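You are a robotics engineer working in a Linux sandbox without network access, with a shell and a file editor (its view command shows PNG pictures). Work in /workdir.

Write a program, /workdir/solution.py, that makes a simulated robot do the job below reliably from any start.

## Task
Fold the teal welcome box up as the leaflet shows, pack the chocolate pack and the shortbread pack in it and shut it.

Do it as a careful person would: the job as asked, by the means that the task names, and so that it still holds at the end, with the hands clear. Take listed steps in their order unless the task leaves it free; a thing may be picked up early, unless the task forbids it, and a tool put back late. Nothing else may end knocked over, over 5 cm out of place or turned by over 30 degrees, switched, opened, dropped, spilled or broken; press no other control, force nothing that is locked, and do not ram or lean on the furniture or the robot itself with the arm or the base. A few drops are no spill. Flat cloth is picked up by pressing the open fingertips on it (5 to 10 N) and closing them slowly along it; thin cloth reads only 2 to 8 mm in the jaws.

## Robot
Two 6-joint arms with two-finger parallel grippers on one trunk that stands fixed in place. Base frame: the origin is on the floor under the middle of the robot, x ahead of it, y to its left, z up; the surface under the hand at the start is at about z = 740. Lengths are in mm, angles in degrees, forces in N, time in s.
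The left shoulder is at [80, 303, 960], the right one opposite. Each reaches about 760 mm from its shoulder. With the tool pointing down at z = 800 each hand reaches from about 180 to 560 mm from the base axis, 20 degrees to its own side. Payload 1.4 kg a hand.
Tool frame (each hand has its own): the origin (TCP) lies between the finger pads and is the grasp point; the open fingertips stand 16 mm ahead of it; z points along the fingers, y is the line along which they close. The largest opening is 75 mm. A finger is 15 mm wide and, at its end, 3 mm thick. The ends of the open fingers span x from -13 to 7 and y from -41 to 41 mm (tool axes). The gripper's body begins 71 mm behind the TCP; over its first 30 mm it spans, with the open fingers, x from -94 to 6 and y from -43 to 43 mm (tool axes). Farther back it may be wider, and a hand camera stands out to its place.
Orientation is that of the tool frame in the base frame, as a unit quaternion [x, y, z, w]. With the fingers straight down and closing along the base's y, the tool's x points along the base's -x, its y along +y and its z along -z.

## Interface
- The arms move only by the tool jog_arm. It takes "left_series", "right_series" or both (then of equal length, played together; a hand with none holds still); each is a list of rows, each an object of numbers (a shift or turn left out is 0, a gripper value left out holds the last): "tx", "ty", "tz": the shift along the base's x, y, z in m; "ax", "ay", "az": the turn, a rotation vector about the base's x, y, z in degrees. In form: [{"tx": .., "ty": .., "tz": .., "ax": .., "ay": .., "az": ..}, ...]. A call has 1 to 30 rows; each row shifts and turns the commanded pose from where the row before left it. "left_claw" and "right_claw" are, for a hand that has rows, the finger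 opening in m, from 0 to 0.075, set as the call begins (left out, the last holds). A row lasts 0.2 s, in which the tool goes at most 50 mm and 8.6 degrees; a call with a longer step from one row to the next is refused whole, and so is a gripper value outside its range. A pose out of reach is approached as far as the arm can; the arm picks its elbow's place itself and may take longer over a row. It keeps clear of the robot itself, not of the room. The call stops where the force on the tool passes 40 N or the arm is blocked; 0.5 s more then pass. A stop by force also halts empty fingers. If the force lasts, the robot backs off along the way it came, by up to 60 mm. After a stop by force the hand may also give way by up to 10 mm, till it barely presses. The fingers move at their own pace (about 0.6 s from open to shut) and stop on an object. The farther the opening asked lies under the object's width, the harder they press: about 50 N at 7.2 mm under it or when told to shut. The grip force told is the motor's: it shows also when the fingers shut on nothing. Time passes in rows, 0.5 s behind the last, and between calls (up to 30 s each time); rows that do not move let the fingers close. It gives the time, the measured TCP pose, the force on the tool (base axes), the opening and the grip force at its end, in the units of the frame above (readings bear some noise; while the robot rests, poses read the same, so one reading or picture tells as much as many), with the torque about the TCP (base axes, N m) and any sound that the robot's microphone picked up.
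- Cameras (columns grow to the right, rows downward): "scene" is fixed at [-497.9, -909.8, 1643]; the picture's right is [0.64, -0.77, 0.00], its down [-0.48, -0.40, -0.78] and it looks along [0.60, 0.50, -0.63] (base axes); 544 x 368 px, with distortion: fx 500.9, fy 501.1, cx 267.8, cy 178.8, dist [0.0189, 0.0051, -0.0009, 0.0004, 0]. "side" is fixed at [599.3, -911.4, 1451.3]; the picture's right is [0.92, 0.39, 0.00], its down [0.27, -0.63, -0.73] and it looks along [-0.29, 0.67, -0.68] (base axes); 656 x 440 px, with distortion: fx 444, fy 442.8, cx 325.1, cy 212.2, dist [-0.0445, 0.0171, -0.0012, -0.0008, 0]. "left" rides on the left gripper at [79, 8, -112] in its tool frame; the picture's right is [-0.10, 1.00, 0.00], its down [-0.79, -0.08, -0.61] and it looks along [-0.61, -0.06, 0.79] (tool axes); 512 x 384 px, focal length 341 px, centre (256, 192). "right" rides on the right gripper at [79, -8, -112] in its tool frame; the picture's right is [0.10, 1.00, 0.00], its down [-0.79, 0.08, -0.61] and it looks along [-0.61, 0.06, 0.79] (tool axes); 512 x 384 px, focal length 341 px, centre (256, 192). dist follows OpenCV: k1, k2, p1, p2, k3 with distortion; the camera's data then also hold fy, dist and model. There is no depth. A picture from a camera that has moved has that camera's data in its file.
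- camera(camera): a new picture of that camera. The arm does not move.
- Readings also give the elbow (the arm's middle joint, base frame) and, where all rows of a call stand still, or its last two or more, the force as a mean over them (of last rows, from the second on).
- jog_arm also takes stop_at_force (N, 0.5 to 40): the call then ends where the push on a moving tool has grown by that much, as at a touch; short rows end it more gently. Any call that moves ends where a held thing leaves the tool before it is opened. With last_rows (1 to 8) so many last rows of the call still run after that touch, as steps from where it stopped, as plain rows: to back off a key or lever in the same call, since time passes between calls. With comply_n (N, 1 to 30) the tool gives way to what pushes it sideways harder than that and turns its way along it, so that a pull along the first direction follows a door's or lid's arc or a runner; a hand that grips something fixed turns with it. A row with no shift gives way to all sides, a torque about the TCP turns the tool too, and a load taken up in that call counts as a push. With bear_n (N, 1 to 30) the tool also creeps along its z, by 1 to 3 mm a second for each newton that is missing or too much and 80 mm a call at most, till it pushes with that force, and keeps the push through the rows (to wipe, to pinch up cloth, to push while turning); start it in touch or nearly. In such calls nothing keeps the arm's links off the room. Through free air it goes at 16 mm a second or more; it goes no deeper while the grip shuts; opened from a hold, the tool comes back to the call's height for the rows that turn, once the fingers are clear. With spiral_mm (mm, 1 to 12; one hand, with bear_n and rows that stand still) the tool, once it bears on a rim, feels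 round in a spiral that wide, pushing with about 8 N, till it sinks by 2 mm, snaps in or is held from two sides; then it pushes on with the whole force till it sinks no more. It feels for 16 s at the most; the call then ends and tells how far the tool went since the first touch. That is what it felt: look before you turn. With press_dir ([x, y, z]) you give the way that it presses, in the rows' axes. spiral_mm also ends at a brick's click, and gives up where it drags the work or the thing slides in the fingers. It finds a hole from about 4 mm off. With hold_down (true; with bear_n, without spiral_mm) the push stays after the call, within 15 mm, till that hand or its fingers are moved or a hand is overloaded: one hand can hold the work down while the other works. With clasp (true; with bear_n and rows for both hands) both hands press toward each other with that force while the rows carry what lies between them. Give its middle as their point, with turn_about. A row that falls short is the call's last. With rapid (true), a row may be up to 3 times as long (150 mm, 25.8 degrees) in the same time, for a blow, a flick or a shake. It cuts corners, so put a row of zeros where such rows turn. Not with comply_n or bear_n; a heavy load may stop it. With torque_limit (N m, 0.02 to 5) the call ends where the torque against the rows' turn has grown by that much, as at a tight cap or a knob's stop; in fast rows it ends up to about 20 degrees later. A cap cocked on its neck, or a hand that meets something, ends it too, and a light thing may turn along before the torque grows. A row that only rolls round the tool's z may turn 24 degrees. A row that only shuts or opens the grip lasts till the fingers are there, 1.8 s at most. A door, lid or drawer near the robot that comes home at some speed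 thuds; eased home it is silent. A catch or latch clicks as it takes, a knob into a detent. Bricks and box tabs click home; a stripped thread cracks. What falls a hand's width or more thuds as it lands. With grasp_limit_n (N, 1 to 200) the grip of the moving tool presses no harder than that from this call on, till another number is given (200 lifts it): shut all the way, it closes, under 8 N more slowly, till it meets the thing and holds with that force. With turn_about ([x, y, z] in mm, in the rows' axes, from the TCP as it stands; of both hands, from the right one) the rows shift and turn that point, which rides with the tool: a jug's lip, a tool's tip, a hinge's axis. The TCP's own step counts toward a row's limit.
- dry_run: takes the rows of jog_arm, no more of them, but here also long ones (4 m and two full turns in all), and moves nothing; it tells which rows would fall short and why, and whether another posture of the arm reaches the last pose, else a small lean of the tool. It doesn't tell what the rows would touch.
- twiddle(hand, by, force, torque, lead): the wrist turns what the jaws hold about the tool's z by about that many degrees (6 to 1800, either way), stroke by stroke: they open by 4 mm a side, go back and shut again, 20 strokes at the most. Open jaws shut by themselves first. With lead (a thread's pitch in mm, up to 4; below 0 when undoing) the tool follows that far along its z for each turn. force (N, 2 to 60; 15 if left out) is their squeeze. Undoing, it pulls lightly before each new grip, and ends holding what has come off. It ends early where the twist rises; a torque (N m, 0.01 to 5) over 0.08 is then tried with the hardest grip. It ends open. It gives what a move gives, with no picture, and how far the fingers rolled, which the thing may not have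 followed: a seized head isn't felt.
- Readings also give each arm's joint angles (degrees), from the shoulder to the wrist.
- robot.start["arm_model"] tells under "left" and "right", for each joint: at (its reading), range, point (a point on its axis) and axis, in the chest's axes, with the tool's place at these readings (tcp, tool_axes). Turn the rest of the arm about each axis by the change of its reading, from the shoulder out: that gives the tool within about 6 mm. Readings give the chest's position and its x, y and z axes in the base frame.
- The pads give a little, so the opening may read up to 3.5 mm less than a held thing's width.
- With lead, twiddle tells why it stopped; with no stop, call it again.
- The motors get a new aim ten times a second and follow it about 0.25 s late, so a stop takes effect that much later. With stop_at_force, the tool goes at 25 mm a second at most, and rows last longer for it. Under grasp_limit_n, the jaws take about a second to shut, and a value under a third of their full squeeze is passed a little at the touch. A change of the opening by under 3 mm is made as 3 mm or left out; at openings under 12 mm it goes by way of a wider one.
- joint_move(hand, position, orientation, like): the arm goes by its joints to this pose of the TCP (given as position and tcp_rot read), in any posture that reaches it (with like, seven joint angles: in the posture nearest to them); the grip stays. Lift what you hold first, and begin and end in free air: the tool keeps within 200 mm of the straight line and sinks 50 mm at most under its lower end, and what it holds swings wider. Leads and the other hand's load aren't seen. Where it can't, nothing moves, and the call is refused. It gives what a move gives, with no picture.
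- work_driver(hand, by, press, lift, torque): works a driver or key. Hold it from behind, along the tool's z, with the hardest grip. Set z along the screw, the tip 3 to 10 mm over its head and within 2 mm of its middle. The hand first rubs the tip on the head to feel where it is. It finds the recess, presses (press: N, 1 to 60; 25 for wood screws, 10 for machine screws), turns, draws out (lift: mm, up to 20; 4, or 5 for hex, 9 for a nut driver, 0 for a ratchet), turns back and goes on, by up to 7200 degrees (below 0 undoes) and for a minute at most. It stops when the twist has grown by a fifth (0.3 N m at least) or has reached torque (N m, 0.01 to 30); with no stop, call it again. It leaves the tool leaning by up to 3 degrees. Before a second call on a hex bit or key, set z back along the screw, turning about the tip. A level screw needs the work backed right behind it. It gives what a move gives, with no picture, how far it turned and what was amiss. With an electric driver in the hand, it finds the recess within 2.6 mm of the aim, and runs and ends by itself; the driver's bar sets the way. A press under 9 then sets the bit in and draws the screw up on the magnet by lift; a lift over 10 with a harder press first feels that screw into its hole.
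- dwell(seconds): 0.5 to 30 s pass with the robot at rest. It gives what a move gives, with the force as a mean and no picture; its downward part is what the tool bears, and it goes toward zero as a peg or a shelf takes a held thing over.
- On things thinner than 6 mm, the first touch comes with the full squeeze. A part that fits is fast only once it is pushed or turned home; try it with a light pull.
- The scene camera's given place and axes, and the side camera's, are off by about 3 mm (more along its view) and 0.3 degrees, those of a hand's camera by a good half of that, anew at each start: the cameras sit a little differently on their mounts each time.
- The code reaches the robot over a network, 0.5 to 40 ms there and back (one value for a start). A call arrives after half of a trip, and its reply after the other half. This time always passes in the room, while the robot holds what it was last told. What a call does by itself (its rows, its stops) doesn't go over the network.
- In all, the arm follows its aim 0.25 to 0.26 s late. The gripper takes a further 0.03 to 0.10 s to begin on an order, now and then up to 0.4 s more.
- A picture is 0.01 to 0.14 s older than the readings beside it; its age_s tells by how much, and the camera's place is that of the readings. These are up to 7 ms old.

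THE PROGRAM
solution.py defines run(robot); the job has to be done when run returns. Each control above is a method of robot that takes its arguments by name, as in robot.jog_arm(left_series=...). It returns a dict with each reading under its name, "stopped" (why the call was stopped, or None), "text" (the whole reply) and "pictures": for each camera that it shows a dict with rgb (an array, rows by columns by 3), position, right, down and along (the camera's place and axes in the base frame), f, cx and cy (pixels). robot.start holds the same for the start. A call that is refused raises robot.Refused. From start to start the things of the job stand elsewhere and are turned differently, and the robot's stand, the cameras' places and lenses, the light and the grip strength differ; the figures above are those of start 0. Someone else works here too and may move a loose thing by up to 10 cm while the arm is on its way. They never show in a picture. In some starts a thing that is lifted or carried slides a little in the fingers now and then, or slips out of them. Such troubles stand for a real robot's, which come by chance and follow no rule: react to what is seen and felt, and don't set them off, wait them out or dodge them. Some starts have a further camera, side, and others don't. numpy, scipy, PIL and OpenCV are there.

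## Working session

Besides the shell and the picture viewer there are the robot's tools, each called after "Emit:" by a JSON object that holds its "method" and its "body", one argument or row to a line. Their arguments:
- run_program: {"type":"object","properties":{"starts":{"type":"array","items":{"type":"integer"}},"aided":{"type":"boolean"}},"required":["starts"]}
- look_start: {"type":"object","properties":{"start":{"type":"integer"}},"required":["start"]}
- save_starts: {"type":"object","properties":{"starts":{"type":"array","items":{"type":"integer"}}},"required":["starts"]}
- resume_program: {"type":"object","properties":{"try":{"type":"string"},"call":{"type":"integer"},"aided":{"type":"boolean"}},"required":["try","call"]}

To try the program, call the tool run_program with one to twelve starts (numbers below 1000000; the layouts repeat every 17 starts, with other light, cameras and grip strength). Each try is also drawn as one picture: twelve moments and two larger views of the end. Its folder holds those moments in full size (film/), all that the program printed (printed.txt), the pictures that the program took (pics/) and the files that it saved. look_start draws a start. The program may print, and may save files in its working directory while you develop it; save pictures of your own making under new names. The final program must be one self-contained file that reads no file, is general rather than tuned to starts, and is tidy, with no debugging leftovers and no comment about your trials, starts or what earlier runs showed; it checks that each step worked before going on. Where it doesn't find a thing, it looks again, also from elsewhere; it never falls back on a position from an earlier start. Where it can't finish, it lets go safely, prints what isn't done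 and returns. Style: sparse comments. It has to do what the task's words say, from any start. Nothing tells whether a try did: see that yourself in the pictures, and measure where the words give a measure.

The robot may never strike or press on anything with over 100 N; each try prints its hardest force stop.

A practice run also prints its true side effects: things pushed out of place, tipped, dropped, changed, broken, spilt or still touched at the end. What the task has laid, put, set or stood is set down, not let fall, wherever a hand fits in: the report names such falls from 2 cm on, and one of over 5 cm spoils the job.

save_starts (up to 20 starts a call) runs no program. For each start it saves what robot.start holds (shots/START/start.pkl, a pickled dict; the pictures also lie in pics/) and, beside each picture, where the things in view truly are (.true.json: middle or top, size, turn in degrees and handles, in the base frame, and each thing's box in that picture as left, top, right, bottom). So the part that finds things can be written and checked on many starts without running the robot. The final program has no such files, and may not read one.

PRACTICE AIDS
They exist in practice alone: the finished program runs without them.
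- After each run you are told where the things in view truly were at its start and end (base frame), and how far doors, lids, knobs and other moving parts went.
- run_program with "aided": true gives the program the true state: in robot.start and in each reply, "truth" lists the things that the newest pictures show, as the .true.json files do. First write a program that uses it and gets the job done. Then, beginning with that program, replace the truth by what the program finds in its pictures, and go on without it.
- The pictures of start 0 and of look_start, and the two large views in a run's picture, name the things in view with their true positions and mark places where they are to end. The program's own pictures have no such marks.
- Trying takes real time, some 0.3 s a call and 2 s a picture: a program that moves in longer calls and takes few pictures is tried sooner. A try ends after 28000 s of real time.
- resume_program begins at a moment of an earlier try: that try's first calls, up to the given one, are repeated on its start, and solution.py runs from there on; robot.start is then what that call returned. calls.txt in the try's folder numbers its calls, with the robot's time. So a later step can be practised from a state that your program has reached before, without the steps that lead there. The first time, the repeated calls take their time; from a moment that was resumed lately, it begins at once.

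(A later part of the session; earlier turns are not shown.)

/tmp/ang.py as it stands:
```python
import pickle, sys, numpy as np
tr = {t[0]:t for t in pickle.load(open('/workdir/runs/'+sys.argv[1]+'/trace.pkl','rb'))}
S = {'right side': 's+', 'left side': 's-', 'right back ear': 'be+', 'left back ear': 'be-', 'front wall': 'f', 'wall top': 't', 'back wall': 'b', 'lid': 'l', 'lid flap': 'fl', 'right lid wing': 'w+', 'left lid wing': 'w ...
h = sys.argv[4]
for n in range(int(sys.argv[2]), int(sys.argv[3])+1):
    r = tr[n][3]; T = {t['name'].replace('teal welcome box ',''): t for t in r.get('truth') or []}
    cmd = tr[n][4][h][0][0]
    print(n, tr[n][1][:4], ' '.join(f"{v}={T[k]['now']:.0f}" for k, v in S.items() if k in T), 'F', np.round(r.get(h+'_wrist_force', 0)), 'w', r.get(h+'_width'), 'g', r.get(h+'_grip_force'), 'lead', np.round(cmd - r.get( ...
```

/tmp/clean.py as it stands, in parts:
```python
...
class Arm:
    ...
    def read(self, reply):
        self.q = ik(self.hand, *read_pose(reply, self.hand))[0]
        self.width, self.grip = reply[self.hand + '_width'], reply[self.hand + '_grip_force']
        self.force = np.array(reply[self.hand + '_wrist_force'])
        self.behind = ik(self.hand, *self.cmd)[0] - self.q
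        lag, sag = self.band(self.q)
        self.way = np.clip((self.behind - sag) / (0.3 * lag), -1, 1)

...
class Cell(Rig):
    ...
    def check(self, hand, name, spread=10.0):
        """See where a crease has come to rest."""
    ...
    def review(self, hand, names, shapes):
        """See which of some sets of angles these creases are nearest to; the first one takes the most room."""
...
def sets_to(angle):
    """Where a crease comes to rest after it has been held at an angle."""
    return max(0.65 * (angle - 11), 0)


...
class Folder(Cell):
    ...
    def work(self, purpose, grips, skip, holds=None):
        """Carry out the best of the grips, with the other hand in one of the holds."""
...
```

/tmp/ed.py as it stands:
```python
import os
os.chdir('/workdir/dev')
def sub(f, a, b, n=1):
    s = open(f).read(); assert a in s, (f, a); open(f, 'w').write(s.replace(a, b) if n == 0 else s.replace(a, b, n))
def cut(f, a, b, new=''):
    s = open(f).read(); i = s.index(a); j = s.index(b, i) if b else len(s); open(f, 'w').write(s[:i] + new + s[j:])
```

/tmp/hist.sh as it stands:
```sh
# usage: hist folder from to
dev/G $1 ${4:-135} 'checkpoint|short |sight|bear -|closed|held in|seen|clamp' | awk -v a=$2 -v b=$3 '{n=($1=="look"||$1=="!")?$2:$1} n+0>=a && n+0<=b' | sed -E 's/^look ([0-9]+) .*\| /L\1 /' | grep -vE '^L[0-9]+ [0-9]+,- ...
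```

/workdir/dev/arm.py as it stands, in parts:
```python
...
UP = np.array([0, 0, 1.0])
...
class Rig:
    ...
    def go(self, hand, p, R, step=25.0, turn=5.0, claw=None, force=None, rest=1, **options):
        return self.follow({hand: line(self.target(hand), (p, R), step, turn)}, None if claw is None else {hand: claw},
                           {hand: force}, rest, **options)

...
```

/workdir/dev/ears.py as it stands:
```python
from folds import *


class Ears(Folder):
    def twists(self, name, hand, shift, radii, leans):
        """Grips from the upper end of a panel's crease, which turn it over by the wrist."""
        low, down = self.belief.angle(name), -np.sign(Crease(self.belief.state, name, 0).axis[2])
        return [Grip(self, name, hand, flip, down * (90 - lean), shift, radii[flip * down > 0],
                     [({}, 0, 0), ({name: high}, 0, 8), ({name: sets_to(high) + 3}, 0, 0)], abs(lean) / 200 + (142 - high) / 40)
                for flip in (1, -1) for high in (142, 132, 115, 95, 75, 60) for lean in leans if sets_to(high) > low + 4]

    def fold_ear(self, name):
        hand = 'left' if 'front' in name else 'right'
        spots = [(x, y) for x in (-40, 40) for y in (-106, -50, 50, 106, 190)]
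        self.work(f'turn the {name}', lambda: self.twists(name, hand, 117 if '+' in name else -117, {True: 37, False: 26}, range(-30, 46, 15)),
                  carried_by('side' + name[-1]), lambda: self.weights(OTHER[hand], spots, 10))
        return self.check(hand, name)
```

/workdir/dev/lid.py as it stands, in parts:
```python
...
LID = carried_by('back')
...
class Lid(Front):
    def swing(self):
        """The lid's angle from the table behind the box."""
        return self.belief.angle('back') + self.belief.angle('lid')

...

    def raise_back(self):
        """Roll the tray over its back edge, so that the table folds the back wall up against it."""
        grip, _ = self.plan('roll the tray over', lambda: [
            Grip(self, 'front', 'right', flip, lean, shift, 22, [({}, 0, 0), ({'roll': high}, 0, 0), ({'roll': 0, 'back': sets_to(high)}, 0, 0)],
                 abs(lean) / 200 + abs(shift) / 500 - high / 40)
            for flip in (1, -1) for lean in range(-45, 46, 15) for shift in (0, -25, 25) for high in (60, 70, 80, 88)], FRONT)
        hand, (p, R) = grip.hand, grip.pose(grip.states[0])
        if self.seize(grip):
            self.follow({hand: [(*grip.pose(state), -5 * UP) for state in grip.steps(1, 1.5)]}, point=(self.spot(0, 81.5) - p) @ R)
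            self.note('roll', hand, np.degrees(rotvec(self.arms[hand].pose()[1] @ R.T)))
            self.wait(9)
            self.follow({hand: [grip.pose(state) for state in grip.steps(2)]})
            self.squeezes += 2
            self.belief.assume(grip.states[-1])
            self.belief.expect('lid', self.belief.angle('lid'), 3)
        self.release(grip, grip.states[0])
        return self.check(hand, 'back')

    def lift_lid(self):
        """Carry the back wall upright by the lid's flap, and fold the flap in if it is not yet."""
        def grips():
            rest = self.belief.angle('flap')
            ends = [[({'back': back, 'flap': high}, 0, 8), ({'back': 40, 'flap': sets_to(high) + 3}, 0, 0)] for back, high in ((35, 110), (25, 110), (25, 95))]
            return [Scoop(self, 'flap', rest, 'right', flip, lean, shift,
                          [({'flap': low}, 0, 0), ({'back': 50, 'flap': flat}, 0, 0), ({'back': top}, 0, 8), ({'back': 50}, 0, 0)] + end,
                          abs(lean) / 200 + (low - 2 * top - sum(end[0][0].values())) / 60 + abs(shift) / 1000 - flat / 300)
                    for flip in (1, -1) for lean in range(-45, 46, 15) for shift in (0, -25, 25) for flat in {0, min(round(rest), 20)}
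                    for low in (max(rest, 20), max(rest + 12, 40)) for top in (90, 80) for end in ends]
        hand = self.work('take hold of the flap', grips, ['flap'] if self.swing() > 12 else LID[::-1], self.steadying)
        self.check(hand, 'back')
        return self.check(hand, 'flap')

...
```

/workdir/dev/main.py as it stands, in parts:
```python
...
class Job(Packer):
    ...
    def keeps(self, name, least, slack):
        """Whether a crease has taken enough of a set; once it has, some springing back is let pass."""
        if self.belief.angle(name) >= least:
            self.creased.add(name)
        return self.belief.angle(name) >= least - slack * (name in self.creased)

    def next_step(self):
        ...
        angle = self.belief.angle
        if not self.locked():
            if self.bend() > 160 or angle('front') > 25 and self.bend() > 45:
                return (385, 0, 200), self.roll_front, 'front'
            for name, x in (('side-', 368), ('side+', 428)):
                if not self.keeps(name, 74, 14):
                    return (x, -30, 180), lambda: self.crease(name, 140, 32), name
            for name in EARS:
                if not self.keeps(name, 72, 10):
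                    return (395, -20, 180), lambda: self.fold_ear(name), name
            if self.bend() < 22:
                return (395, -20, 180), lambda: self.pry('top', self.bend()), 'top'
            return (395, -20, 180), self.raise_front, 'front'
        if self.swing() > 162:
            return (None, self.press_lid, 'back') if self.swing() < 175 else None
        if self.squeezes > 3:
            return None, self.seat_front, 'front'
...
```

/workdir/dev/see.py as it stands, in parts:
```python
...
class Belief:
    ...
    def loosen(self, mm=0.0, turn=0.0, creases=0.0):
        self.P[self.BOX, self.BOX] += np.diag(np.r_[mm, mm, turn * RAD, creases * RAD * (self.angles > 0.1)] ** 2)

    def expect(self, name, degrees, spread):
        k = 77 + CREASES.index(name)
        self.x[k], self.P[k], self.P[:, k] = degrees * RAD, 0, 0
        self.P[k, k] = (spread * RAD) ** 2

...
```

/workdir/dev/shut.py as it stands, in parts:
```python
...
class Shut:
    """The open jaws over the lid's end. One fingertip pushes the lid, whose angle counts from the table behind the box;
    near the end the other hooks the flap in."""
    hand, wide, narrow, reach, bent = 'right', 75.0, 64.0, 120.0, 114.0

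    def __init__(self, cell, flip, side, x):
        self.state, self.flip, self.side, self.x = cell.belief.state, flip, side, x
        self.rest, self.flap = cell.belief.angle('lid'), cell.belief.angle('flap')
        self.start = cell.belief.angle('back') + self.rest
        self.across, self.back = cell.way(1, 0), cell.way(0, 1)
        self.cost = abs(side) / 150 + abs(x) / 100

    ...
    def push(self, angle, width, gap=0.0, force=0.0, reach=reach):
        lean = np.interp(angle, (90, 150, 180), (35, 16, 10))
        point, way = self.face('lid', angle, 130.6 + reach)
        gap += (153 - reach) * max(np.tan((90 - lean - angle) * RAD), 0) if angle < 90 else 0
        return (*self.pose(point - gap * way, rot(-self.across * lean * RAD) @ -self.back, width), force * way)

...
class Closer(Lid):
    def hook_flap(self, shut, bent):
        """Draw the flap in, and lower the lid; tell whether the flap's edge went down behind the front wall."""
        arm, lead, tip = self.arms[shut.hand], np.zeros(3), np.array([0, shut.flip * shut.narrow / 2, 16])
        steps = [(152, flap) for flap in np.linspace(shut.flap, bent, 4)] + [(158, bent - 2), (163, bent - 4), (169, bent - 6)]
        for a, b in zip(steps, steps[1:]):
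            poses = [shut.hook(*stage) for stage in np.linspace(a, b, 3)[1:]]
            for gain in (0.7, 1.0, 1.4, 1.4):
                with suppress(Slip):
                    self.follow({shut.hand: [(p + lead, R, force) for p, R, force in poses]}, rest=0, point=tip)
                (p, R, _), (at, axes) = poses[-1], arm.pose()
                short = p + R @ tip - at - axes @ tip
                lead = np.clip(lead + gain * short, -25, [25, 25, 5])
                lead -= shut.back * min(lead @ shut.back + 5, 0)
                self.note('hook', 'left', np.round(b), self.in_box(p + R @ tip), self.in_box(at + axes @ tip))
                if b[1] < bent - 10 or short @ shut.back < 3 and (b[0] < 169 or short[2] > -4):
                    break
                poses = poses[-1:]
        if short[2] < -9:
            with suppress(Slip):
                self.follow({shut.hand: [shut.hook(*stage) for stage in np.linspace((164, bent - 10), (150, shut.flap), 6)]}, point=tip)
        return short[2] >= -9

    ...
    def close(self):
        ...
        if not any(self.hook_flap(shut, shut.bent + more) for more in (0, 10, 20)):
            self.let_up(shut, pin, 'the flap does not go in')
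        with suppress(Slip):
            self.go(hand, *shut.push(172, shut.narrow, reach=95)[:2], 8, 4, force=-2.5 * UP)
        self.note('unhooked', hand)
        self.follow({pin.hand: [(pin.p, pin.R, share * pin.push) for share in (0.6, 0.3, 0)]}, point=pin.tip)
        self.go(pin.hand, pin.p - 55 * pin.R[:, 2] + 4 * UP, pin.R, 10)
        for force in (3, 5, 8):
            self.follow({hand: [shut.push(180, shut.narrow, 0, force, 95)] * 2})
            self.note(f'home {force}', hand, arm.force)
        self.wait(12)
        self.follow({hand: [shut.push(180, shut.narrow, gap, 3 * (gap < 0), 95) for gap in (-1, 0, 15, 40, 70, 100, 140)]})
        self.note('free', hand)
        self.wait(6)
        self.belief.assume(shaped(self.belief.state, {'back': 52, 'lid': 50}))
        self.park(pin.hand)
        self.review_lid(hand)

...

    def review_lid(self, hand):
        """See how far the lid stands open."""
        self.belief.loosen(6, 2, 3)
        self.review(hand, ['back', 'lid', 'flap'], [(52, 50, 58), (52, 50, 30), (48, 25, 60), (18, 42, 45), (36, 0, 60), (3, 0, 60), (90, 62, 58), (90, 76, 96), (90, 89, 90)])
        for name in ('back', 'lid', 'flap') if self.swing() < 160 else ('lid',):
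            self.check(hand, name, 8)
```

```bash
cd /workdir; for r in runs/096_*; do echo "== $r"; grep -E "^[0-9]+ (shut the lid|pinned|unhooked|home|hook.*169)" $r/log.txt | head -7 | sed -E 's/tip \[[^]]*\] w 0.0 \[169/[169/; s/ +/ /g' | cut -c1-150; done; python3 /tmp/ang.py 096_start3408 1160 1170 right;  python3 /tmp/ang.py 096_start3408 1160 1170 left | cut -c60-
```

```text
== runs/096_start3401
1193 shut the lid (1, -30, 12) (-20, -30, 60, 270) 0.41 T 399,5 y-171 
1203 pinned tip [-17.5 -75. 50. ] w 0.0 [-22.6 -73.9 47.4] T 399,5 y-171 
1215 hook [169. 108.] [ 6.8 -64.5 57.6] [ 4.7 -61.1 58.3] T 398,5 y-171 back=87 lid=84
1216 unhooked tip [ 5.5 -32.2 60.2] w 64.0 T 398,4 y-171 lid=95 flap=84
1219 home 3 tip [ 6.7 -35.2 60.2] w 64.0 [-6. -7.9 3.5] T 398,4 y-171 
1220 home 5 tip [ 6.7 -35.3 60. ] w 64.0 [-5.6 -7.1 6.4] T 398,5 y-171 
1221 home 8 tip [ 6.8 -34.7 59.6] w 64.0 [-6.5 -7.3 8.7] T 398,5 y-171 
== runs/096_start3402
1010 shut the lid (1, -30, 12) (-20, -30, 60, 270) 0.41 T 401,10 y-171 
1018 pinned tip [-15.9 -75.6 51. ] w 0.0 [-21. -74.5 48.3] T 401,10 y-171 
1030 hook [169. 108.] [ 6.8 -64.5 57.6] [ 6.5 -63.7 58.8] T 400,10 y-171 lid=82
1031 unhooked tip [ 6.8 -36.9 63.8] w 63.8 T 400,10 y-171 back=87 lid=92 flap=87 wing+=90 wing-=90
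1034 home 3 tip [ 7.5 -38. 58.6] w 64.0 [-5.9 -8.2 4. ] T 400,10 y-171 side+=90 lid=94
1035 home 5 tip [ 7.7 -38.3 57.7] w 64.0 [-5.8 -7.7 5.9] T 400,10 y-171 
1036 home 8 tip [ 7.9 -38.1 56.8] w 63.8 [-4.6 -6.3 9.1] T 400,10 y-171 
== runs/096_start3405
1330 shut the lid (1, -30, 12) (-20, -30, 60, 270) 0.41 T 400,10 y-171 
1336 pinned tip [-16.5 -77.5 50.5] w 0.0 [-21.6 -76.3 48. ] T 400,10 y-171 
1348 hook [169. 108.] [ 6.8 -64.5 57.6] [ 7.4 -63. 57.4] T 400,10 y-171 back=86 lid=82 flap=108
1349 unhooked tip [ 8.6 -36. 58.9] w 64.4 T 400,10 y-171 lid=95 flap=84
1352 home 3 tip [ 8.9 -35.4 58.2] w 64.4 [-5. -8.1 3.9] T 400,10 y-171 
1353 home 5 tip [ 8.9 -35.8 57.2] w 64.4 [-6.3 -9.3 6.6] T 400,10 y-171 
1354 home 8 tip [ 9. -36.2 56.6] w 64.4 [-2.6 -5.5 9.6] T 400,10 y-171 
== runs/096_start3407
1290 shut the lid (1, -30, 12) (-20, -30, 60, 270) 0.41 T 402,8 y-171 
1302 pinned tip [-16.4 -76.8 48.6] w 0.0 [-21.5 -75.6 46. ] T 402,8 y-171 
1314 hook [169. 108.] [ 6.8 -64.5 57.6] [ 6.1 -62.8 57.6] T 401,8 y-171 lid=83
1315 unhooked tip [ 7.9 -35.2 58.4] w 63.5 T 401,8 y-171 back=88 lid=95 flap=84
1318 home 3 tip [ 7.7 -36.5 58.2] w 63.5 [-4.6 -9. 4.8] T 401,8 y-171 
1319 home 5 tip [ 7.5 -36.9 57.6] w 63.5 [-5.4 -7.1 6.7] T 401,8 y-171 
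1320 home 8 tip [ 7.7 -36.8 57.5] w 63.5 [-5.2 -8. 9.5] T 401,8 y-171 
== runs/096_start3408
1137 shut the lid (1, -30, 12) (-20, -15, 60, 270) 0.23 T 386,8 y-171 
1149 pinned tip [ -8.7 -75.9 50.2] w 0.0 [-13.8 -76. 47.5] T 386,8 y-171 
1162 hook [169. 108.] [ 6.8 -64.5 57.6] [ 7. -57.1 56.2] T 386,8 y-171 back=86 lid=81
1163 unhooked tip [ 8.9 -27.7 84.9] w 67.3 T 386,8 y-171 lid=75 flap=106
1166 home 3 tip [ 6.5 -28. 79.9] w 67.6 [-9.3 -6.8 13.9] T 387,7 y-171 lid=78 flap=104
1167 home 5 tip [ 6.4 -27.5 79.5] w 67.6 [-5.3 -2.4 18. ] T 388,7 y-171 
1168 home 8 tip [ 6.2 -27.9 76.2] w 67.6 [-5.5 -1.5 18.3] T 388,7 y-171 lid=80
== runs/096_start3410
929 shut the lid (1, -30, 12) (-20, -15, 60, 270) 0.41 T 407,8 y-171 
933 pinned tip [-22.4 -73.1 47.4] w 0.0 [-17. -76.1 44.9] T 407,8 y-171 
945 hook [169. 108.] [ 6.8 -64.5 57.6] [ 5.7 -62.4 58.1] T 406,9 y-171 lid=82
946 unhooked tip [ 6.5 -36.1 65.7] w 64.0 T 406,9 y-171 back=87 lid=89 flap=105 wing-=91
949 home 3 tip [ 7.4 -37.6 55.5] w 64.1 [-6.2 -8.4 4.7] T 406,9 y-171 lid=94 flap=86
950 home 5 tip [ 6.2 -38.3 55.8] w 64.0 [-3.8 -5.3 6.3] T 406,9 y-171 
951 home 8 tip [ 6.7 -38.2 54.9] w 63.8 [-5.8 -8.2 9.1] T 406,9 y-171 
== runs/096_start3411
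934 shut the lid (1, -30, 12) (-20, -15, 60, 270) 0.41 T 403,9 y-171 
946 pinned tip [-28.5 -72.9 49.9] w 0.0 [-23.1 -75.9 47.3] T 402,9 y-171 
958 hook [169. 108.] [ 6.8 -64.5 57.6] [ 7.1 -63.8 58.8] T 402,9 y-171 back=86 lid=82
959 unhooked tip [ 5.9 -35.1 69.4] w 63.7 T 402,9 y-171 lid=88 flap=113 wing+=88 wing-=89
962 home 3 tip [ 5.9 -36.5 57.8] w 63.7 [ -5.1 -10. 5.1] T 402,9 y-171 back=88 lid=94 flap=86
963 home 5 tip [ 5.4 -37.1 57.6] w 63.7 [-5.2 -7.5 7. ] T 402,9 y-171 
964 home 8 tip [ 6.1 -37.2 56.7] w 63.7 [-3.1 -5.7 9.4] T 402,9 y-171 
== runs/096_start3412
962 shut the lid (1, -30, 12) (-20, -15, 60, 270) 0.41 T 388,5 y-170 
966 pinned tip [-26.5 -75.8 49.7] w 0.0 [-21.1 -78.8 47. ] T 388,5 y-170 
978 hook [169. 108.] [ 6.8 -64.5 57.6] [ 8.2 -63.4 57.9] T 388,5 y-170 back=86 lid=82
979 unhooked tip [ 7.9 -36.6 66.6] w 63.7 T 387,5 y-170 lid=89 flap=102 wing-=90
982 home 3 tip [ 9. -39.3 57.5] w 63.7 [-6.3 -9.8 4.8] T 388,6 y-170 back=89 lid=94 flap=86
983 home 5 tip [ 8.4 -39.6 57.3] w 63.7 [-6.2 -8.2 6.7] T 388,6 y-170 
984 home 8 tip [ 8.7 -39.8 56.7] w 63.4 [-4. -7.3 9.3] T 388,6 y-170 
== runs/096_start3413
940 shut the lid (1, -30, 12) (-20, -30, 60, 270) 0.41 T 395,9 y-171 
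950 pinned tip [-17. -75.4 50.4] w 0.0 [-22.1 -74.3 47.7] T 395,9 y-171 
977 hook [169. 108.] [ 6.8 -64.5 57.6] [ 0.7 -71.6 90.5] T 397,10 y-170 flap=59
978 hook [169. 108.] [ 6.8 -64.5 57.6] [ -1.2 -71.3 90.1] T 397,10 y-170 
979 hook [169. 108.] [ 6.8 -64.5 57.6] [ -1.3 -71.4 90.1] T 397,10 y-170 
980 hook [169. 108.] [ 6.8 -64.5 57.6] [ -1.3 -71.5 90.1] T 397,10 y-170 
999 hook [169. 118.] [ 6.8 -60.1 58.3] [-14.9 -62.3 95.4] T 397,10 y-170 
== runs/096_start3414
985 shut the lid (1, -30, 12) (-20, -30, 60, 270) 0.41 T 399,8 y-171 
997 pinned tip [-10.5 -77.4 50.9] w 0.0 [-15.5 -76.3 48.1] T 398,7 y-171 
1009 hook [169. 108.] [ 6.8 -64.5 57.6] [ 7.4 -61.6 57. ] T 399,7 y-171 back=86 lid=83
1010 unhooked tip [ 10.9 -34.6 61.2] w 63.8 T 399,7 y-171 lid=93 flap=86
1013 home 3 tip [ 10.4 -35.7 57.7] w 64.0 [-5.7 -8.5 6.9] T 399,8 y-171 side+=90 back=89
1014 home 5 tip [ 9.9 -36.2 56.9] w 63.8 [-6.5 -7.8 9.6] T 399,8 y-171 
1015 home 8 tip [ 11.8 -38.1 55.9] w 63.8 [-4.3 -5.3 11.7] T 399,8 y-171 
== runs/096_start3415
1421 shut the lid (1, -30, 12) (-20, -30, 60, 270) 0.41 T 395,10 y-171 
1433 pinned tip [-12.8 -76.6 50.7] w 0.0 [-17.9 -75.4 48. ] T 395,10 y-171 bear+=85
1445 hook [169. 108.] [ 6.8 -64.5 57.6] [ 5.8 -62.5 55.7] T 395,10 y-171 lid=85
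1446 unhooked tip [ 6.9 -34.4 59.1] w 64.0 T 395,10 y-171 back=88 lid=95 flap=83 wing+=88 wing-=89
1449 home 3 tip [ 7.9 -37.2 58.5] w 64.0 [-5.8 -7. 3.9] T 395,10 y-171 
1450 home 5 tip [ 7.5 -37.5 58.4] w 64.0 [-5.4 -7.5 6.4] T 395,10 y-171 
1451 home 8 tip [ 7.8 -37.2 57.4] w 64.0 [-6.1 -7.5 10.3] T 395,10 y-171 
== runs/096_start3416
878 shut the lid (1, -30, 12) (-20, -15, 60, 270) 0.41 T 401,5 y-170 
882 pinned tip [-24.5 -72.2 49.5] w 0.0 [-19.1 -75.3 46.9] T 401,5 y-170 
894 hook [169. 108.] [ 6.8 -64.5 57.6] [ 6. -62.7 58.3] T 401,6 y-170 back=86 lid=82
895 unhooked tip [ 6.3 -32.5 79.6] w 66.7 T 401,6 y-170 lid=80 flap=102
898 home 3 tip [ 6.2 -34.5 74.6] w 67.1 [-6.9 -7.1 12.8] T 402,6 y-170 lid=82 flap=96
899 home 5 tip [ 6.3 -41.3 56.7] w 64.2 [-0.6 -1.8 4.9] T 401,7 y-171 top=87 back=88 lid=94 flap=86
900 home 8 tip [ 6.8 -41.2 55.9] w 64.2 [ 0.9 -0.2 7.8] T 401,7 y-171 
1160 jog_ s+=89 s-=89 f=90 t=89 b=85 l=72 fl=115 w+=89 w-=87 F [-3. -5.  2.] w 63.9 g 1.1 lead [-14. -26. -20.] 
1161 jog_ s+=89 s-=89 f=90 t=89 b=86 l=76 fl=115 w+=89 w-=87 F [-4. -5.  3.] w 63.9 g 1.5 lead [-14. -25. -18.] 
1162 jog_ s+=89 s-=89 f=90 t=89 b=86 l=81 fl=115 w+=89 w-=88 F [-4. -7.  3.] w 63.9 g 2.2 lead [-13. -24. -17.] 
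1163 jog_ s+=89 s-=89 f=90 t=89 b=85 l=75 fl=106 w+=88 w-=87 F [-2.  7. 15.] w 67.3 g 19.7 lead [ -4.  -5. -35.] 
1164 jog_ s+=89 s-=89 f=89 t=89 b=85 l=75 fl=106 w+=88 w-=87 F [-1.  8. 16.] w 67.3 g 19.9 lead [ -4.  -4. -34.] 
1165 jog_ s+=89 s-=89 f=89 t=89 b=85 l=75 fl=106 w+=88 w-=87 F [-0.  7. 16.] w 67.3 g 20.4 lead [ -5.  -4. -35.] 
1166 jog_ s+=89 s-=89 f=89 t=89 b=86 l=78 fl=104 w+=88 w-=87 F [-9. -7. 14.] w 67.6 g 22.2 lead [  1.   7. -34.] 
1167 jog_ s+=89 s-=89 f=89 t=89 b=86 l=78 fl=104 w+=88 w-=87 F [-5. -2. 18.] w 67.6 g 22.1 lead [ -5.   1. -42.] 
1168 jog_ s+=89 s-=89 f=89 t=89 b=86 l=80 fl=103 w+=88 w-=87 F [-6. -2. 18.] w 67.6 g 23.4 lead [-14.  -9. -50.] 
1169 dwel s+=89 s-=89 f=89 t=89 b=86 l=80 fl=103 w+=88 w-=87 F [-4. -1. 17.] w 67.6 g 22.6 lead [-17.  -8. -48.] 
1170 jog_ s+=89 s-=89 be-=86 f=89 t=89 l=44 fl=65 w+=88 w-=86 F [ 1.  1. -4.] w 64.2 g 0.1 lead [-1. -7. 10.] 
7 F [-4. -2. 14.] w 0.0 g 43.0 lead [ -4.  23. -59.] 
7 F [-4. -2. 14.] w 0.0 g 42.7 lead [ -4.  23. -59.] 
8 F [-5. -1. 14.] w 0.0 g 43.3 lead [ -4.  23. -59.] 
7 F [-3. -1. 15.] w 0.0 g 43.1 lead [ -4.  23. -59.] 
7 F [-4. -0.  1.] w 0.0 g 42.9 lead [ 5.  1. -2.] 
7 F [-1. -1. -3.] w 0.0 g 43.6 lead [6. 6. 9.] 
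7 F [-0. -2. -4.] w 0.0 g 43.1 lead [6. 5. 9.] 
7 F [-1. -2. -4.] w 0.0 g 42.7 lead [6. 5. 9.] 
7 F [-1. -2. -5.] w 0.0 g 43.1 lead [6. 5. 9.] 
7 F [ 0. -2. -2.] w 0.0 g 43.4 lead [4. 5. 7.] 
86 F [ 1. -0. -3.] w 0.0 g 43.9 lead [4. 4. 7.] 
```

```bash
cd /workdir; for r in runs/096_*; do echo -n "${r:14} "; grep -A14 "stage 5 tip" $r/log.txt | grep -E "stage 5|seen (back|flap) " | grep -A2 -E "stage 5 tip \[ *-?[0-9.]+ +2[0-9][0-9]" | grep seen | awk '{printf "%s %s/%s; ", $2,$3,$5} END {print ""}'; done; bash /tmp/hist.sh 096_start3408 1240 1300 150; bash /tmp/hist.sh 096_start3416 900 935 170
```

```text
3401 back 38/87; flap 61/62; back 34/77; flap 60/59; 
3402 back 37/37; flap 62/63; back 28/14; flap 59/57; 
3405 back 36/36; flap 62/63; back 37/84; flap 62/63; 
3407 back 37/36; flap 63/63; back 38/85; flap 62/62; 
3408 back 37/38; flap 62/63; back 34/73; flap 60/59; back 21/11; flap 58/57; back 19/14; flap 62/61; back 21/11; flap 59/57; back 26/11; flap 62/51; 
3410 back 37/35; flap 62/63; back 38/85; flap 61/62; 
3411 back 36/36; flap 62/63; back 38/85; flap 62/62; 
3412 back 38/87; flap 61/63; back 38/39; flap 62/63; 
3413 back 38/39; flap 61/63; back 31/18; flap 150/56; back 33/70; back 33/10; back 20/3; flap 50/51; 
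3414 back 37/39; flap 62/63; back 37/38; flap 62/63; 
3415 back 35/85; flap 62/62; back 36/33; flap 64/65; 
3416 back 37/84; flap 62/63; back 38/85; flap 61/63; 
1242 shut tip [-28.8 297. 65.6] w 1.9 58.3 395,3 y-179 lid=10
1243 stage 1 tip [-29.7 223.8 192.5] w 1.9 394,-5 y-179 z743 t1 lid=41 flap=-3
1244 stage 2 tip [-32.2 68.1 228.9] w 1.9 394,-5 y-178 bear+=88 flap=-8
1246 stage 3 tip [-23.1 226.2 190.5] w 1.9 392,-7 y-180 bear+=83 flap=-4
1247 stage 4 tip [-30.8 219.2 140.1] w 1.9 394,-7 y-178 back=10 lid=38 flap=104
1249 stage 5 tip [-23.1 229.5 169. ] w 1.9 392,-9 y-180 lid=33 flap=64
L1256 391,5 y-179 top=83 inner=96 lid=17 flap=57
1258 arranged [0.1 0. 0. 0. 0.1 0. 0. 0. 0.3] 391,5 y-179 
1258 move the box ('side+', 'right', -1, 0, 0, 25, 0.0) None 0.55 391,5 y-179 
1262 shut tip [85.3 12.8 24.5] w 2.2 58.3 396,13 y-174 z747 t4 side+=89 back=12 lid=15
1263 stage 1 tip [111.2 28.9 26. ] w 2.2 367,8 y-165 z746 t3 
1267 press the inner wall down (30, 55) None 0.21 367,8 y-165 
1272 down 8 tip [ 62.6 -80.7 12.2] w 33.5 0.1 [ 0. 1.7 10.3] heard: click, click 367,8 y-165 
1274 down 20 tip [ 63.3 -79.2 10.6] w 33.5 0.0 [-0.7 4.6 22.5] heard: click, click 367,8 y-165 top=89 inner=90
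1276 down 30 tip [ 65. -80.7 7.7] w 33.2 0.1 [-3. 6.8 30.4] heard: click, click 367,8 y-165 
1279 off tip [ 58.7 -76.5 128.7] w 45.6 367,8 y-165 
1285 move the box ('side-', 'left', -1, 15, -30, 25, 0.17) None 0.82 367,8 y-165 
1288 shut tip [-90.8 -27.3 25. ] w 1.9 58.2 366,7 y-165 
1289 stage 1 tip [-112.7 -13.4 24.7] w 1.9 386,6 y-169 
1299 shut the lid (1, -30, 12) (-20, -30, 60, 270) 0.41 386,7 y-169 
900 home 8 tip [ 6.8 -41.2 55.9] w 64.2 [ 0.9 -0.2 7.8] 401,7 y-171 
902 free tip [ 1.2 -43.3 209.4] w 64.2 401,7 y-171 
906 review [ 3. 4. -52. -40. 0. -47. 173. 153. 156.] [90.3 89.9 56.4] 401,7 y-171 bear+=89
908 review [ 37. 21. -48. -86. -55. -109. 313. 294. 288.] [93.5 88.5 58. ] 401,7 y-171 
910 review [ 93. 59. -102. -64. -16. -55. 458. 441. 454.] [105.2 74.2 58. ] 401,7 y-171 
```

```bash
cd /workdir; grep -A22 "^902 free" runs/096_start3416/log.txt | cut -c1-170; for r in runs/096_*; do echo -n "${r:14} "; grep -A14 " free tip" $r/log.txt | grep -E "review|seen" | sed -E 's/ T .*//; s/ +/ /g' | tail -2 | tr '\n' ';'; echo; done
```

```text
902 free tip [  1.2 -43.3 209.4] w 64.2 T 401,7 y-171 
906 review  [  3.   4. -52. -40.   0. -47. 173. 153. 156.] [90.3 89.9 56.4] T 401,7 y-171 bear+=89
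908 review  [  37.   21.  -48.  -86.  -55. -109.  313.  294.  288.] [93.5 88.5 58. ] T 401,7 y-171 
910 review  [  93.   59. -102.  -64.  -16.  -55.  458.  441.  454.] [105.2  74.2  58. ] T 401,7 y-171 
look 912 right 0.83 [402.1   8.8] 189.1 err bear+-12 bear--8 front-4 top+5 back+20 lid-20 flap-27 | T 401,7 y-171 
look 914 right 0.84 [402.6  10.1] 189.2 err bear+-13 bear--9 front-3 top+5 back+19 lid-17 flap-27 | T 401,7 y-171 
look 916 right 0.78 [402.8  10.4] 189.2 err bear+-13 bear--10 front-3 top+5 back+18 lid-14 flap-27 | T 401,7 y-171 
look 918 right 0.9 [402.7  10.9] 189.3 err bear+-13 bear--10 front-3 top+5 back+18 lid-101 flap-27 | T 401,7 y-171 
   seen lid -6 true 95 in 8
== checkpoint 918 call 918 t 1890.5
look 921 right 0.39 [402.7  10.9] 189.3 err bear+-13 bear--10 front-3 top+5 back+18 lid-101 flap-27 | T 401,7 y-171 
look 923 right 0.56 [402.7  10.9] 189.3 err bear+-13 bear--10 front-3 top+5 back+18 lid-101 flap-27 | T 401,7 y-171 
look 925 right 0.5 [402.7  10.9] 189.3 err bear+-13 bear--10 front-3 top+5 back+18 lid-101 flap-27 | T 401,7 y-171 
look 927 right 0.77 [402.2   6.1] 189.2 err bear+-13 bear--10 front-7 top+5 back+18 lid-100 flap-10 | T 401,7 y-171 
look 930 left 0.59 [402.2   6.1] 189.2 err bear+-13 bear--10 front-7 top+5 back+18 lid-100 flap-10 | T 401,7 y-171 
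look 932 left 0.56 [402.2   6.1] 189.2 err bear+-13 bear--10 front-7 top+5 back+18 lid-100 flap-10 | T 401,7 y-171 
look 934 left 0.58 [402.2   6.1] 189.2 err bear+-13 bear--10 front-7 top+5 back+18 lid-100 flap-10 | T 401,7 y-171 
look 936 left 0.0 [402.2   6.1] 189.2 err bear+-13 bear--10 front-7 top+5 back+18 lid-100 flap-10 | T 401,7 y-171 
look 937 scene 0.71 [402.2   6.1] 189.2 err bear+-13 bear--10 front-7 top+5 back+18 lid-100 flap-10 | T 401,7 y-171 
look 939 left 0.48 [402.2   6.1] 189.2 err bear+-13 bear--10 front-7 top+5 back+18 lid-100 flap-10 | T 401,7 y-171 
look 941 left 0.6 [402.2   6.1] 189.2 err bear+-13 bear--10 front-7 top+5 back+18 lid-100 flap-10 | T 401,7 y-171 
look 942 scene 0.72 [402.2   6.1] 189.2 err bear+-13 bear--10 front-7 top+5 back+18 lid-100 flap-10 | T 401,7 y-171 
look 944 left 0.79 [401.4  12.2] 189.5 err bear+-39 bear--10 top+5 back+16 lid-100 flap-10 wing+-3 | T 401,7 y-171 
3401 1231 review [ -23. 19. 37. -76. -95. -145. 367. 470. 458.] [92.4 89. 96. ]; seen lid 90 true 95 in 4;
3402 1046 review [116. 106. 102. 60. 47. -88. 424. 516. 536.] [89.8 90.3 90. ]; seen lid 92 true 95 in 4;
3405 1364 review [ 68. 73. 50. 16. 7. -45. 421. 482. 486.] [90.1 89.8 85.4]; seen lid 91 true 95 in 2;
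3407 1330 review [-12. -39. 54. 111. 114. 1. 267. 414. 421.] [88.9 90.9 90. ]; seen lid 92 true 95 in 2;
3408  seen flap 56 true 57 in 2; seen back 3 true 2 in 2;
3410 961 review [ -31. 0. -79. 13. 11. -130. 383. 422. 410.] [88.8 91. 96. ]; seen lid 94 true 95 in 6;
3411 974 review [ 4. 134. 25. 14. 8. 0. 305. 428. 425.] [92.7 87.7 96. ]; seen lid 92 true 95 in 4;
3412 994 review [ 94. 111. 71. -19. -43. -90. 436. 505. 512.] [92. 88.4 90. ]; seen lid 93 true 95 in 4;
3413 
3414 1025 review [ 22. 76. 34. 17. 20. -30. 278. 509. 500.] [89.6 90.4 96. ]; seen lid 90 true 95 in 2;
3415 1461 review [ 86. 83. 125. -6. -20. -72. 460. 495. 504.] [89.2 90.4 90. ]; seen lid 93 true 95 in 6;
3416 975 review [148. 108. 195. 148. 250. 4. 491. 522. 553.] [88. 91.9 90. ]; seen lid 94 true 94 in 2;
```

```bash
cd /workdir/dev; cp -r . /tmp/dev_bak12; cat > /tmp/e1.py <<'E'
exec(open('/tmp/ed.py').read())
sub('ears.py', "def twists(self, name, hand, shift, radii, leans):", "def twists(self, name, hand, shift, highs):")
sub('ears.py', "shift, radii[flip * down > 0],", "shift, 37 if flip * down > 0 else 26,")
sub('ears.py', "for flip in (1, -1) for high in (142, 132, 115, 95, 75, 60) for lean in leans if sets_to(high) > low + 4]", "for flip in (1, -1) for high in highs for lean in np.arange(-30, 46, 7.5) if sets_to(high) > low + 3]")
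sub('ears.py', """        hand = 'left' if 'front' in name else 'right'
""", """        \"\"\"A back ear has to stay nearly square: one that sticks out jams the back wall as it rises.\"\"\"
        hand, highs = ('left', (142, 132, 115, 95, 75, 60)) if 'front' in name else ('right', (142,))
""")
sub('ears.py', "117 if '+' in name else -117, {True: 37, False: 26}, range(-30, 46, 15)),", "117 if '+' in name else -117, highs),")
sub('main.py', "if not self.keeps(name, 72, 10):", "if not self.keeps(name, 72 if 'front' in name else 80, 10):")
sub('shut.py', """        with suppress(Slip):
            self.go(hand, *shut.push(172, shut.narrow, reach=95)[:2], 8, 4, force=-2.5 * UP)""", """        with suppress(Slip):
            self.go(hand, *shut.push(172, shut.wide, reach=shut.home)[:2], 8, 4, shut.wide, -2.5 * UP)""")
sub('shut.py', "shut.push(180, shut.narrow, 0, force, 95)", "shut.push(180, shut.wide, 0, force, shut.home)")
sub('shut.py', "shut.push(180, shut.narrow, gap, 3 * (gap < 0), 95)", "shut.push(180, shut.wide, gap, 3 * (gap < 0), shut.home)")
sub('shut.py', "hand, wide, narrow, reach, bent = 'right', 75.0, 64.0, 120.0, 114.0", "hand, wide, narrow, reach, home, bent = 'right', 75.0, 64.0, 120.0, 97.0, 114.0")
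s = open('shut.py').read(); k = s.index('    def review_lid'); open('shut.py', 'w').write(s[:k].rstrip() + '\n')
sub('lid.py', "    def raise_back(self):", '''    def review_lid(self, hand):
        """See how far the lid stands open."""
        self.belief.loosen(6, 2, 3)
        self.review(hand, ['back', 'lid', 'flap'], [(52, 50, 58), (52, 50, 30), (48, 25, 60), (18, 42, 45), (14, 20, 58), (36, 0, 60), (3, 0, 60),
                                                    (90, 62, 58), (90, 76, 96), (90, 89, 90)])
        if self.swing() > 160:
            for name, angle, spread in (('lid', self.swing() - 89, 4), ('back', 89, 1.5), ('flap', 90, 6)):
                self.belief.expect(name, angle, spread)
        for name in ('back', 'lid', 'flap') if self.swing() < 160 else ('lid',):
            self.check(hand, name, 8)

    def raise_back(self):''')
sub('lid.py', """        hand = self.work('take hold of the flap', grips, ['flap'] if self.swing() > 12 else LID[::-1], self.steadying)
        self.check(hand, 'back')
        return self.check(hand, 'flap')""", """        self.review_lid(self.work('take hold of the flap', grips, ['flap'] if self.swing() > 12 else LID[::-1], self.steadying))""")
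E
python3 /tmp/e1.py; cat ears.py; sed -n 1,414p see.py | grep -n "def " ; sed -n '/^class Belief/,$p' see.py
```

```text
from folds import *


class Ears(Folder):
    def twists(self, name, hand, shift, highs):
        """Grips from the upper end of a panel's crease, which turn it over by the wrist."""
        low, down = self.belief.angle(name), -np.sign(Crease(self.belief.state, name, 0).axis[2])
        return [Grip(self, name, hand, flip, down * (90 - lean), shift, 37 if flip * down > 0 else 26,
                     [({}, 0, 0), ({name: high}, 0, 8), ({name: sets_to(high) + 3}, 0, 0)], abs(lean) / 200 + (142 - high) / 40)
                for flip in (1, -1) for high in highs for lean in np.arange(-30, 46, 7.5) if sets_to(high) > low + 3]

    def fold_ear(self, name):
        """A back ear has to stay nearly square: one that sticks out jams the back wall as it rises."""
        hand, highs = ('left', (142, 132, 115, 95, 75, 60)) if 'front' in name else ('right', (142,))
        spots = [(x, y) for x in (-40, 40) for y in (-106, -50, 50, 106, 190)]
        self.work(f'turn the {name}', lambda: self.twists(name, hand, 117 if '+' in name else -117, highs),
                  carried_by('side' + name[-1]), lambda: self.weights(OTHER[hand], spots, 10))
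        return self.check(hand, name)
10:    def __init__(self, picture, C=None, R=None):
22:    def project(self, points):
35:    def rays(self, uv):
41:    def on_plane(self, uv, z):
45:    def inside(self, uv, depth, border=3):
48:    def fill(self, image, points, value=1, offset=0, hull=False):
64:    def hide_arms(self, arms, own=None):
84:def sample(image, uv):
90:def silhouette(view, Rs, ts, pad=0):
97:def teal_level(view):
102:def turn_camera_onto_box(view, place, angles, pad=72):
120:def visible_edges(view, place, angles):
163:def find_edges(view, uv, n, reach):
180:def slide_box_onto_teal(view, place, angles, far):
204:    def __init__(self, arms, packs):
211:    def calibrate(self):
216:    def place(self):
220:    def angles(self):
224:    def state(self):
227:    def angle(self, name):
230:    def doubt(self, name):
234:    def loosen(self, mm=0.0, turn=0.0, creases=0.0):
237:    def expect(self, name, degrees, spread):
242:    def assume(self, state):
250:    def take_packs_along(self, before):
256:    def camera(self, name, picture, values):
261:    def view(self, name, picture):
267:    def sensitivity(self, name, picture):
281:    def match(self, name, picture, skip):
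293:    def update(self, name, picture, free=None, scores=None):
327:    def __init__(self, belief, name, picture):
336:    def edges(self, y):
340:    def fit(self, y, skip, limits=(22, 16, 11, 7, 5, 3, 2.5), anew=(), spread=0.0):
366:    def refit(self, far, skip):
373:    def sweep(self, y, name):
391:def table_grid(z=TABLE):
396:def find_blank(views):
class Belief:
    """Joint Gaussian estimate of both arms' calibration, the fixed cameras, the box's place and its creases."""
    SLOT = {'left': slice(0, 31), 'right': slice(31, 62), 'scene': slice(62, 68), 'side': slice(68, 74)}
    BOX = slice(74, 77 + len(CREASES))

    def __init__(self, arms, packs):
        self.arms, self.packs = arms, packs
        fixed = np.r_[3, 3, 3, np.full(3, 0.3 * RAD)]
        self.x = np.r_[CAL_MEAN, CAL_MEAN, np.zeros(15 + len(CREASES))]
        self.P = np.diag(np.r_[CAL_SD, CAL_SD, fixed, fixed, 10, 10, 0.05, np.full(len(CREASES), 1e-3)] ** 2)
        self.calibrate()

    def calibrate(self):
        for hand, arm in self.arms.items():
            arm.cal = self.x[self.SLOT[hand]].copy()

    @property
    def place(self):
        return self.x[74:77]

    @property
    def angles(self):
        return self.x[77:]

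    @property
    def state(self):
        return np.r_[self.x[self.BOX], 0]

    def angle(self, name):
        return self.angles[CREASES.index(name)] / RAD

    def doubt(self, name):
        k = 77 + CREASES.index(name)
        return np.sqrt(self.P[k, k]) / RAD

    def loosen(self, mm=0.0, turn=0.0, creases=0.0):
        self.P[self.BOX, self.BOX] += np.diag(np.r_[mm, mm, turn * RAD, creases * RAD * (self.angles > 0.1)] ** 2)

    def expect(self, name, degrees, spread):
        k = 77 + CREASES.index(name)
        self.x[k], self.P[k], self.P[:, k] = degrees * RAD, 0, 0
        self.P[k, k] = (spread * RAD) ** 2

    def assume(self, state):
        """Expect the box in a state that a hand should have left it in."""
        before, self.place[:] = self.place.copy(), state[:3]
        self.take_packs_along(before)
        for name, now, angle in zip(CREASES, self.angles.copy(), state[3:]):
            if abs(angle - now) > 1e-3:
                self.expect(name, angle / RAD, 8)

    def take_packs_along(self, before):
        for name, pack in self.packs.items():
            offset, turn = pack.centre - [*before[:2], 0], self.place[2] - before[2]
            if np.abs(offset @ rz(before[2]))[:2].max() < 80:
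                self.packs[name] = pack.moved(*(rz(turn) @ offset + [*self.place[:2], 0] - pack.centre), turn)

    def camera(self, name, picture, values):
        if name in self.arms:
            return self.arms[name].camera(values)
        return picture['position'] + values[:3], rot(values[3:]) @ camera_axes(picture)

    def view(self, name, picture):
        view = View(picture, *self.camera(name, picture, self.x[self.SLOT[name]]))
        view.hide_arms(self.arms, name if name in self.arms else None)
        view.level = teal_level(view)
        return view

    def sensitivity(self, name, picture):
        """How the camera's pose, the box's place and the creases follow from the state."""
        slot = self.SLOT[name]
        C0, R0 = self.camera(name, picture, self.x[slot])
        A = np.zeros((9 + len(CREASES), len(self.x)))
        A[6:, self.BOX] = np.eye(3 + len(CREASES))
        for k in range(slot.start, slot.stop):
            values = self.x[slot].copy()
            values[k - slot.start] += 1e-4
            C, R = self.camera(name, picture, values)
            D = R @ R0.T
            A[:6, k] = np.r_[C - C0, D[2, 1], D[0, 2], D[1, 0]] * 1e4
        return A

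    def match(self, name, picture, skip):
        sight = Sight(self, name, picture)
        y = np.zeros(len(sight.S))
        if sight.vague > 1.5 * RAD:
            turn_camera_onto_box(sight.view, self.place, self.angles)
            y[3:6] = rotvec(sight.view.R @ sight.R.T)
        fit = sight.fit(y, skip)
        for far in (40, 140):
            if fit.share < 0.82 and sight.vague < 1.5 * RAD:
                fit = max(fit, sight.refit(far, skip), key=lambda f: f.merit)
        return sight, fit

    def update(self, name, picture, free=None, scores=None):
        """Fit the model to a picture and return the share of its edges that was found. The crease free may
        stand at any angle; how well each of SWEEP fits is added to scores."""
        skip = MOVED_BY[:, CREASES.index(free)] if free else np.zeros(len(NAMES), bool)
        sight, fit = self.match(name, picture, skip)
        sight.anew = fit.anew
        if free and fit.share > 0.5:
            total, k = scores + sight.sweep(fit.y, free), 9 + CREASES.index(free)
            fit.y[k] = SWEEP[total.argmax()] * RAD - self.angles[k - 9]
            fit = sight.fit(fit.y, skip & False, (5, 3, 2.5), [k], 4 * RAD)
            if fit.share > SURE:
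                scores[:] = total
        if fit.share > SURE:
            before = self.place.copy()
            for k, (value, spread) in fit.anew.items():
                j = self.BOX.start + k - 6
                self.x[j], self.P[j], self.P[:, j] = self.x[j] + value, 0, 0
                self.P[j, j] = spread ** 2
            K = self.P @ sight.A.T @ np.linalg.inv(fit.S)
            self.x += K @ (fit.y - fit.mean)
            self.P -= K @ (fit.S - fit.after) @ K.T
            self.P = (self.P + self.P.T) / 2
            self.take_packs_along(before)
            self.calibrate()
        return fit.share


SWEEP = np.arange(-6, 153, 3.0)
SURE = 0.72


class Sight:
    """One picture against the belief. The unknowns are the changes of the camera's pose, the box's place and the creases."""

    def __init__(self, belief, name, picture):
        self.view, self.box, self.A = belief.view(name, picture), belief.x[belief.BOX].copy(), belief.sensitivity(name, picture)
        for pack in belief.packs.values():
            self.view.fill(self.view.hidden, pack.corners(3), hull=True)
        self.C, self.R, self.S = self.view.C, self.view.R, self.A @ belief.P @ self.A.T
        self.vague, self.anew = np.sqrt(np.trace(self.S[3:6, 3:6])), {}
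        shift, turn = (0.6 + 150 * self.vague ** 2, 0.12 * RAD + 0.3 * self.vague ** 2) if name in SIGN else (0.2, 0.02 * RAD)
        self.S[:6, :6] += np.diag(np.repeat([shift, turn], 3) ** 2)

    def edges(self, y):
        self.view.C, self.view.R = self.C + y[:3], rot(y[3:6]) @ self.R
        return visible_edges(self.view, self.box[:3] + y[6:9], self.box[3:] + y[9:])

    def fit(self, y, skip, limits=(22, 16, 11, 7, 5, 3, 2.5), anew=(), spread=0.0):
        """Unknowns listed in anew forget what was believed and begin at y."""
        fit = SimpleNamespace(y=y.copy(), mean=np.zeros(len(y)), S=self.S.copy(), share=0.0, merit=0.0,
                              anew={**self.anew, **{k: (y[k], s) for k, s in zip(anew, np.ones(len(anew)) * spread)}})
        for k, (value, sd) in fit.anew.items():
            fit.mean[k], fit.S[k], fit.S[:, k] = value, 0, 0
            fit.S[k, k] = sd ** 2
        prior = np.linalg.inv(fit.S)
        for limit in limits:
            uv, n, J, panel = self.edges(fit.y)
            uv, n, J = (a[~skip[panel]] for a in (uv, n, J))
            if len(uv) < 10:
                fit.share = fit.merit = 0.0
                break
            reach = np.clip(3.5 * np.sqrt(((J @ fit.S) * J).sum(1)), 2.5, limit)
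            offset, found = find_edges(self.view, uv, n, reach)
            move = np.zeros(len(y))
            for _ in range(3):
                weight = found / (1 + ((offset - J @ move) / (0.25 * reach)) ** 2) / (0.6 + 0.1 * reach) ** 2
                fit.after = np.linalg.inv(J.T @ (J * weight[:, None]) + prior)
                move = fit.after @ (J.T @ (weight * offset) - prior @ (fit.y - fit.mean))
            fit.y += move
            good = (found & (np.abs(offset - J @ move) < 1.2)).sum()
            fit.share, fit.merit = good / max(len(uv), 25), 2 * good - len(uv) - 15 * bool(fit.anew)
        return fit

    def refit(self, far, skip):
        """Fit as if the box had been moved."""
        y = np.zeros(len(self.S))
        self.view.C, self.view.R = self.C, self.R
        y[6:9] = slide_box_onto_teal(self.view, self.box[:3], self.box[3:], far) - self.box[:3]
        return self.fit(y, skip, anew=[6, 7, 8], spread=np.array([8, 8, 3 * RAD]))

    def sweep(self, y, name):
        """For each angle of one crease, the edges that are found less those that are missing."""
        k, y, scores = 9 + CREASES.index(name), y.copy(), []
        for angle in SWEEP * RAD:
            y[k] = angle - self.box[k - 6]
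            uv, n, J, _ = self.edges(y)
            if len(uv):
                slack = 1.5 + 1.5 * RAD * np.abs(J[:, k])
                offset, found = find_edges(self.view, uv, n, slack + 1)
                scores.append((2 * found / (1 + (offset / slack) ** 4) - 1).sum())
            else:
                scores.append(0)
        return np.array(scores)


GRID_ORIGIN, GRID_STEP, GRID_SHAPE = np.array([-100.0, -900.0]), 4.0, (300, 420)


def table_grid(z=TABLE):
    cells = np.indices(GRID_SHAPE).transpose(1, 2, 0) * GRID_STEP + GRID_ORIGIN
    return np.concatenate([cells, np.full(GRID_SHAPE + (1,), z)], -1)


def find_blank(views):
    """Place of the flat blank from pictures of the table, and the share of it that shows teal."""
    votes = np.zeros(GRID_SHAPE, np.float32)
    for view in views:
        uv, depth = view.project(table_grid())
        seen = view.inside(uv, depth) & (sample(view.hidden, uv) == 0)
        votes += seen * np.where(sample(view.teal, uv) > view.level, 1, -1)
    votes = np.pad(np.clip(votes, -1, 1), 90)
    best = (-np.inf, None, 1)
    for yaw in np.arange(0, 360, 3) * RAD:
        model = np.zeros((181, 181), np.float32)
        for outline in OUTLINES:
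            cv2.fillPoly(model, [np.int32(((outline @ rz(yaw).T)[:, 1::-1] / GRID_STEP + 90) * 8)], 1, shift=3)
        area = model.sum()
        model -= 0.5 * (cv2.dilate(model, np.ones((9, 9), np.uint8)) - model)
        _, value, _, at = cv2.minMaxLoc(cv2.matchTemplate(votes, model, cv2.TM_CCORR))
        if value > best[0]:
            best = (value, np.r_[GRID_ORIGIN + GRID_STEP * np.array(at[::-1]), yaw], area)
    return best[1], best[0] / best[2]
```

```bash
cd /workdir/dev; ls ../runs/096_start3408/ck_11* ../runs/096_start3416/ck_8*; ./X 096_start3408/ck_1137.pkl "J.finish()"
```

```text
../runs/096_start3408/ck_1117.pkl
../runs/096_start3408/ck_1192.pkl
../runs/096_start3416/ck_802.pkl
../runs/096_start3416/ck_816.pkl
../runs/096_start3416/ck_839.pkl
../runs/096_start3416/ck_864.pkl
```

```bash
cd /workdir/dev; ./X 096_start3408/ck_1117.pkl "J.finish()"
```

```text
(no output)
```

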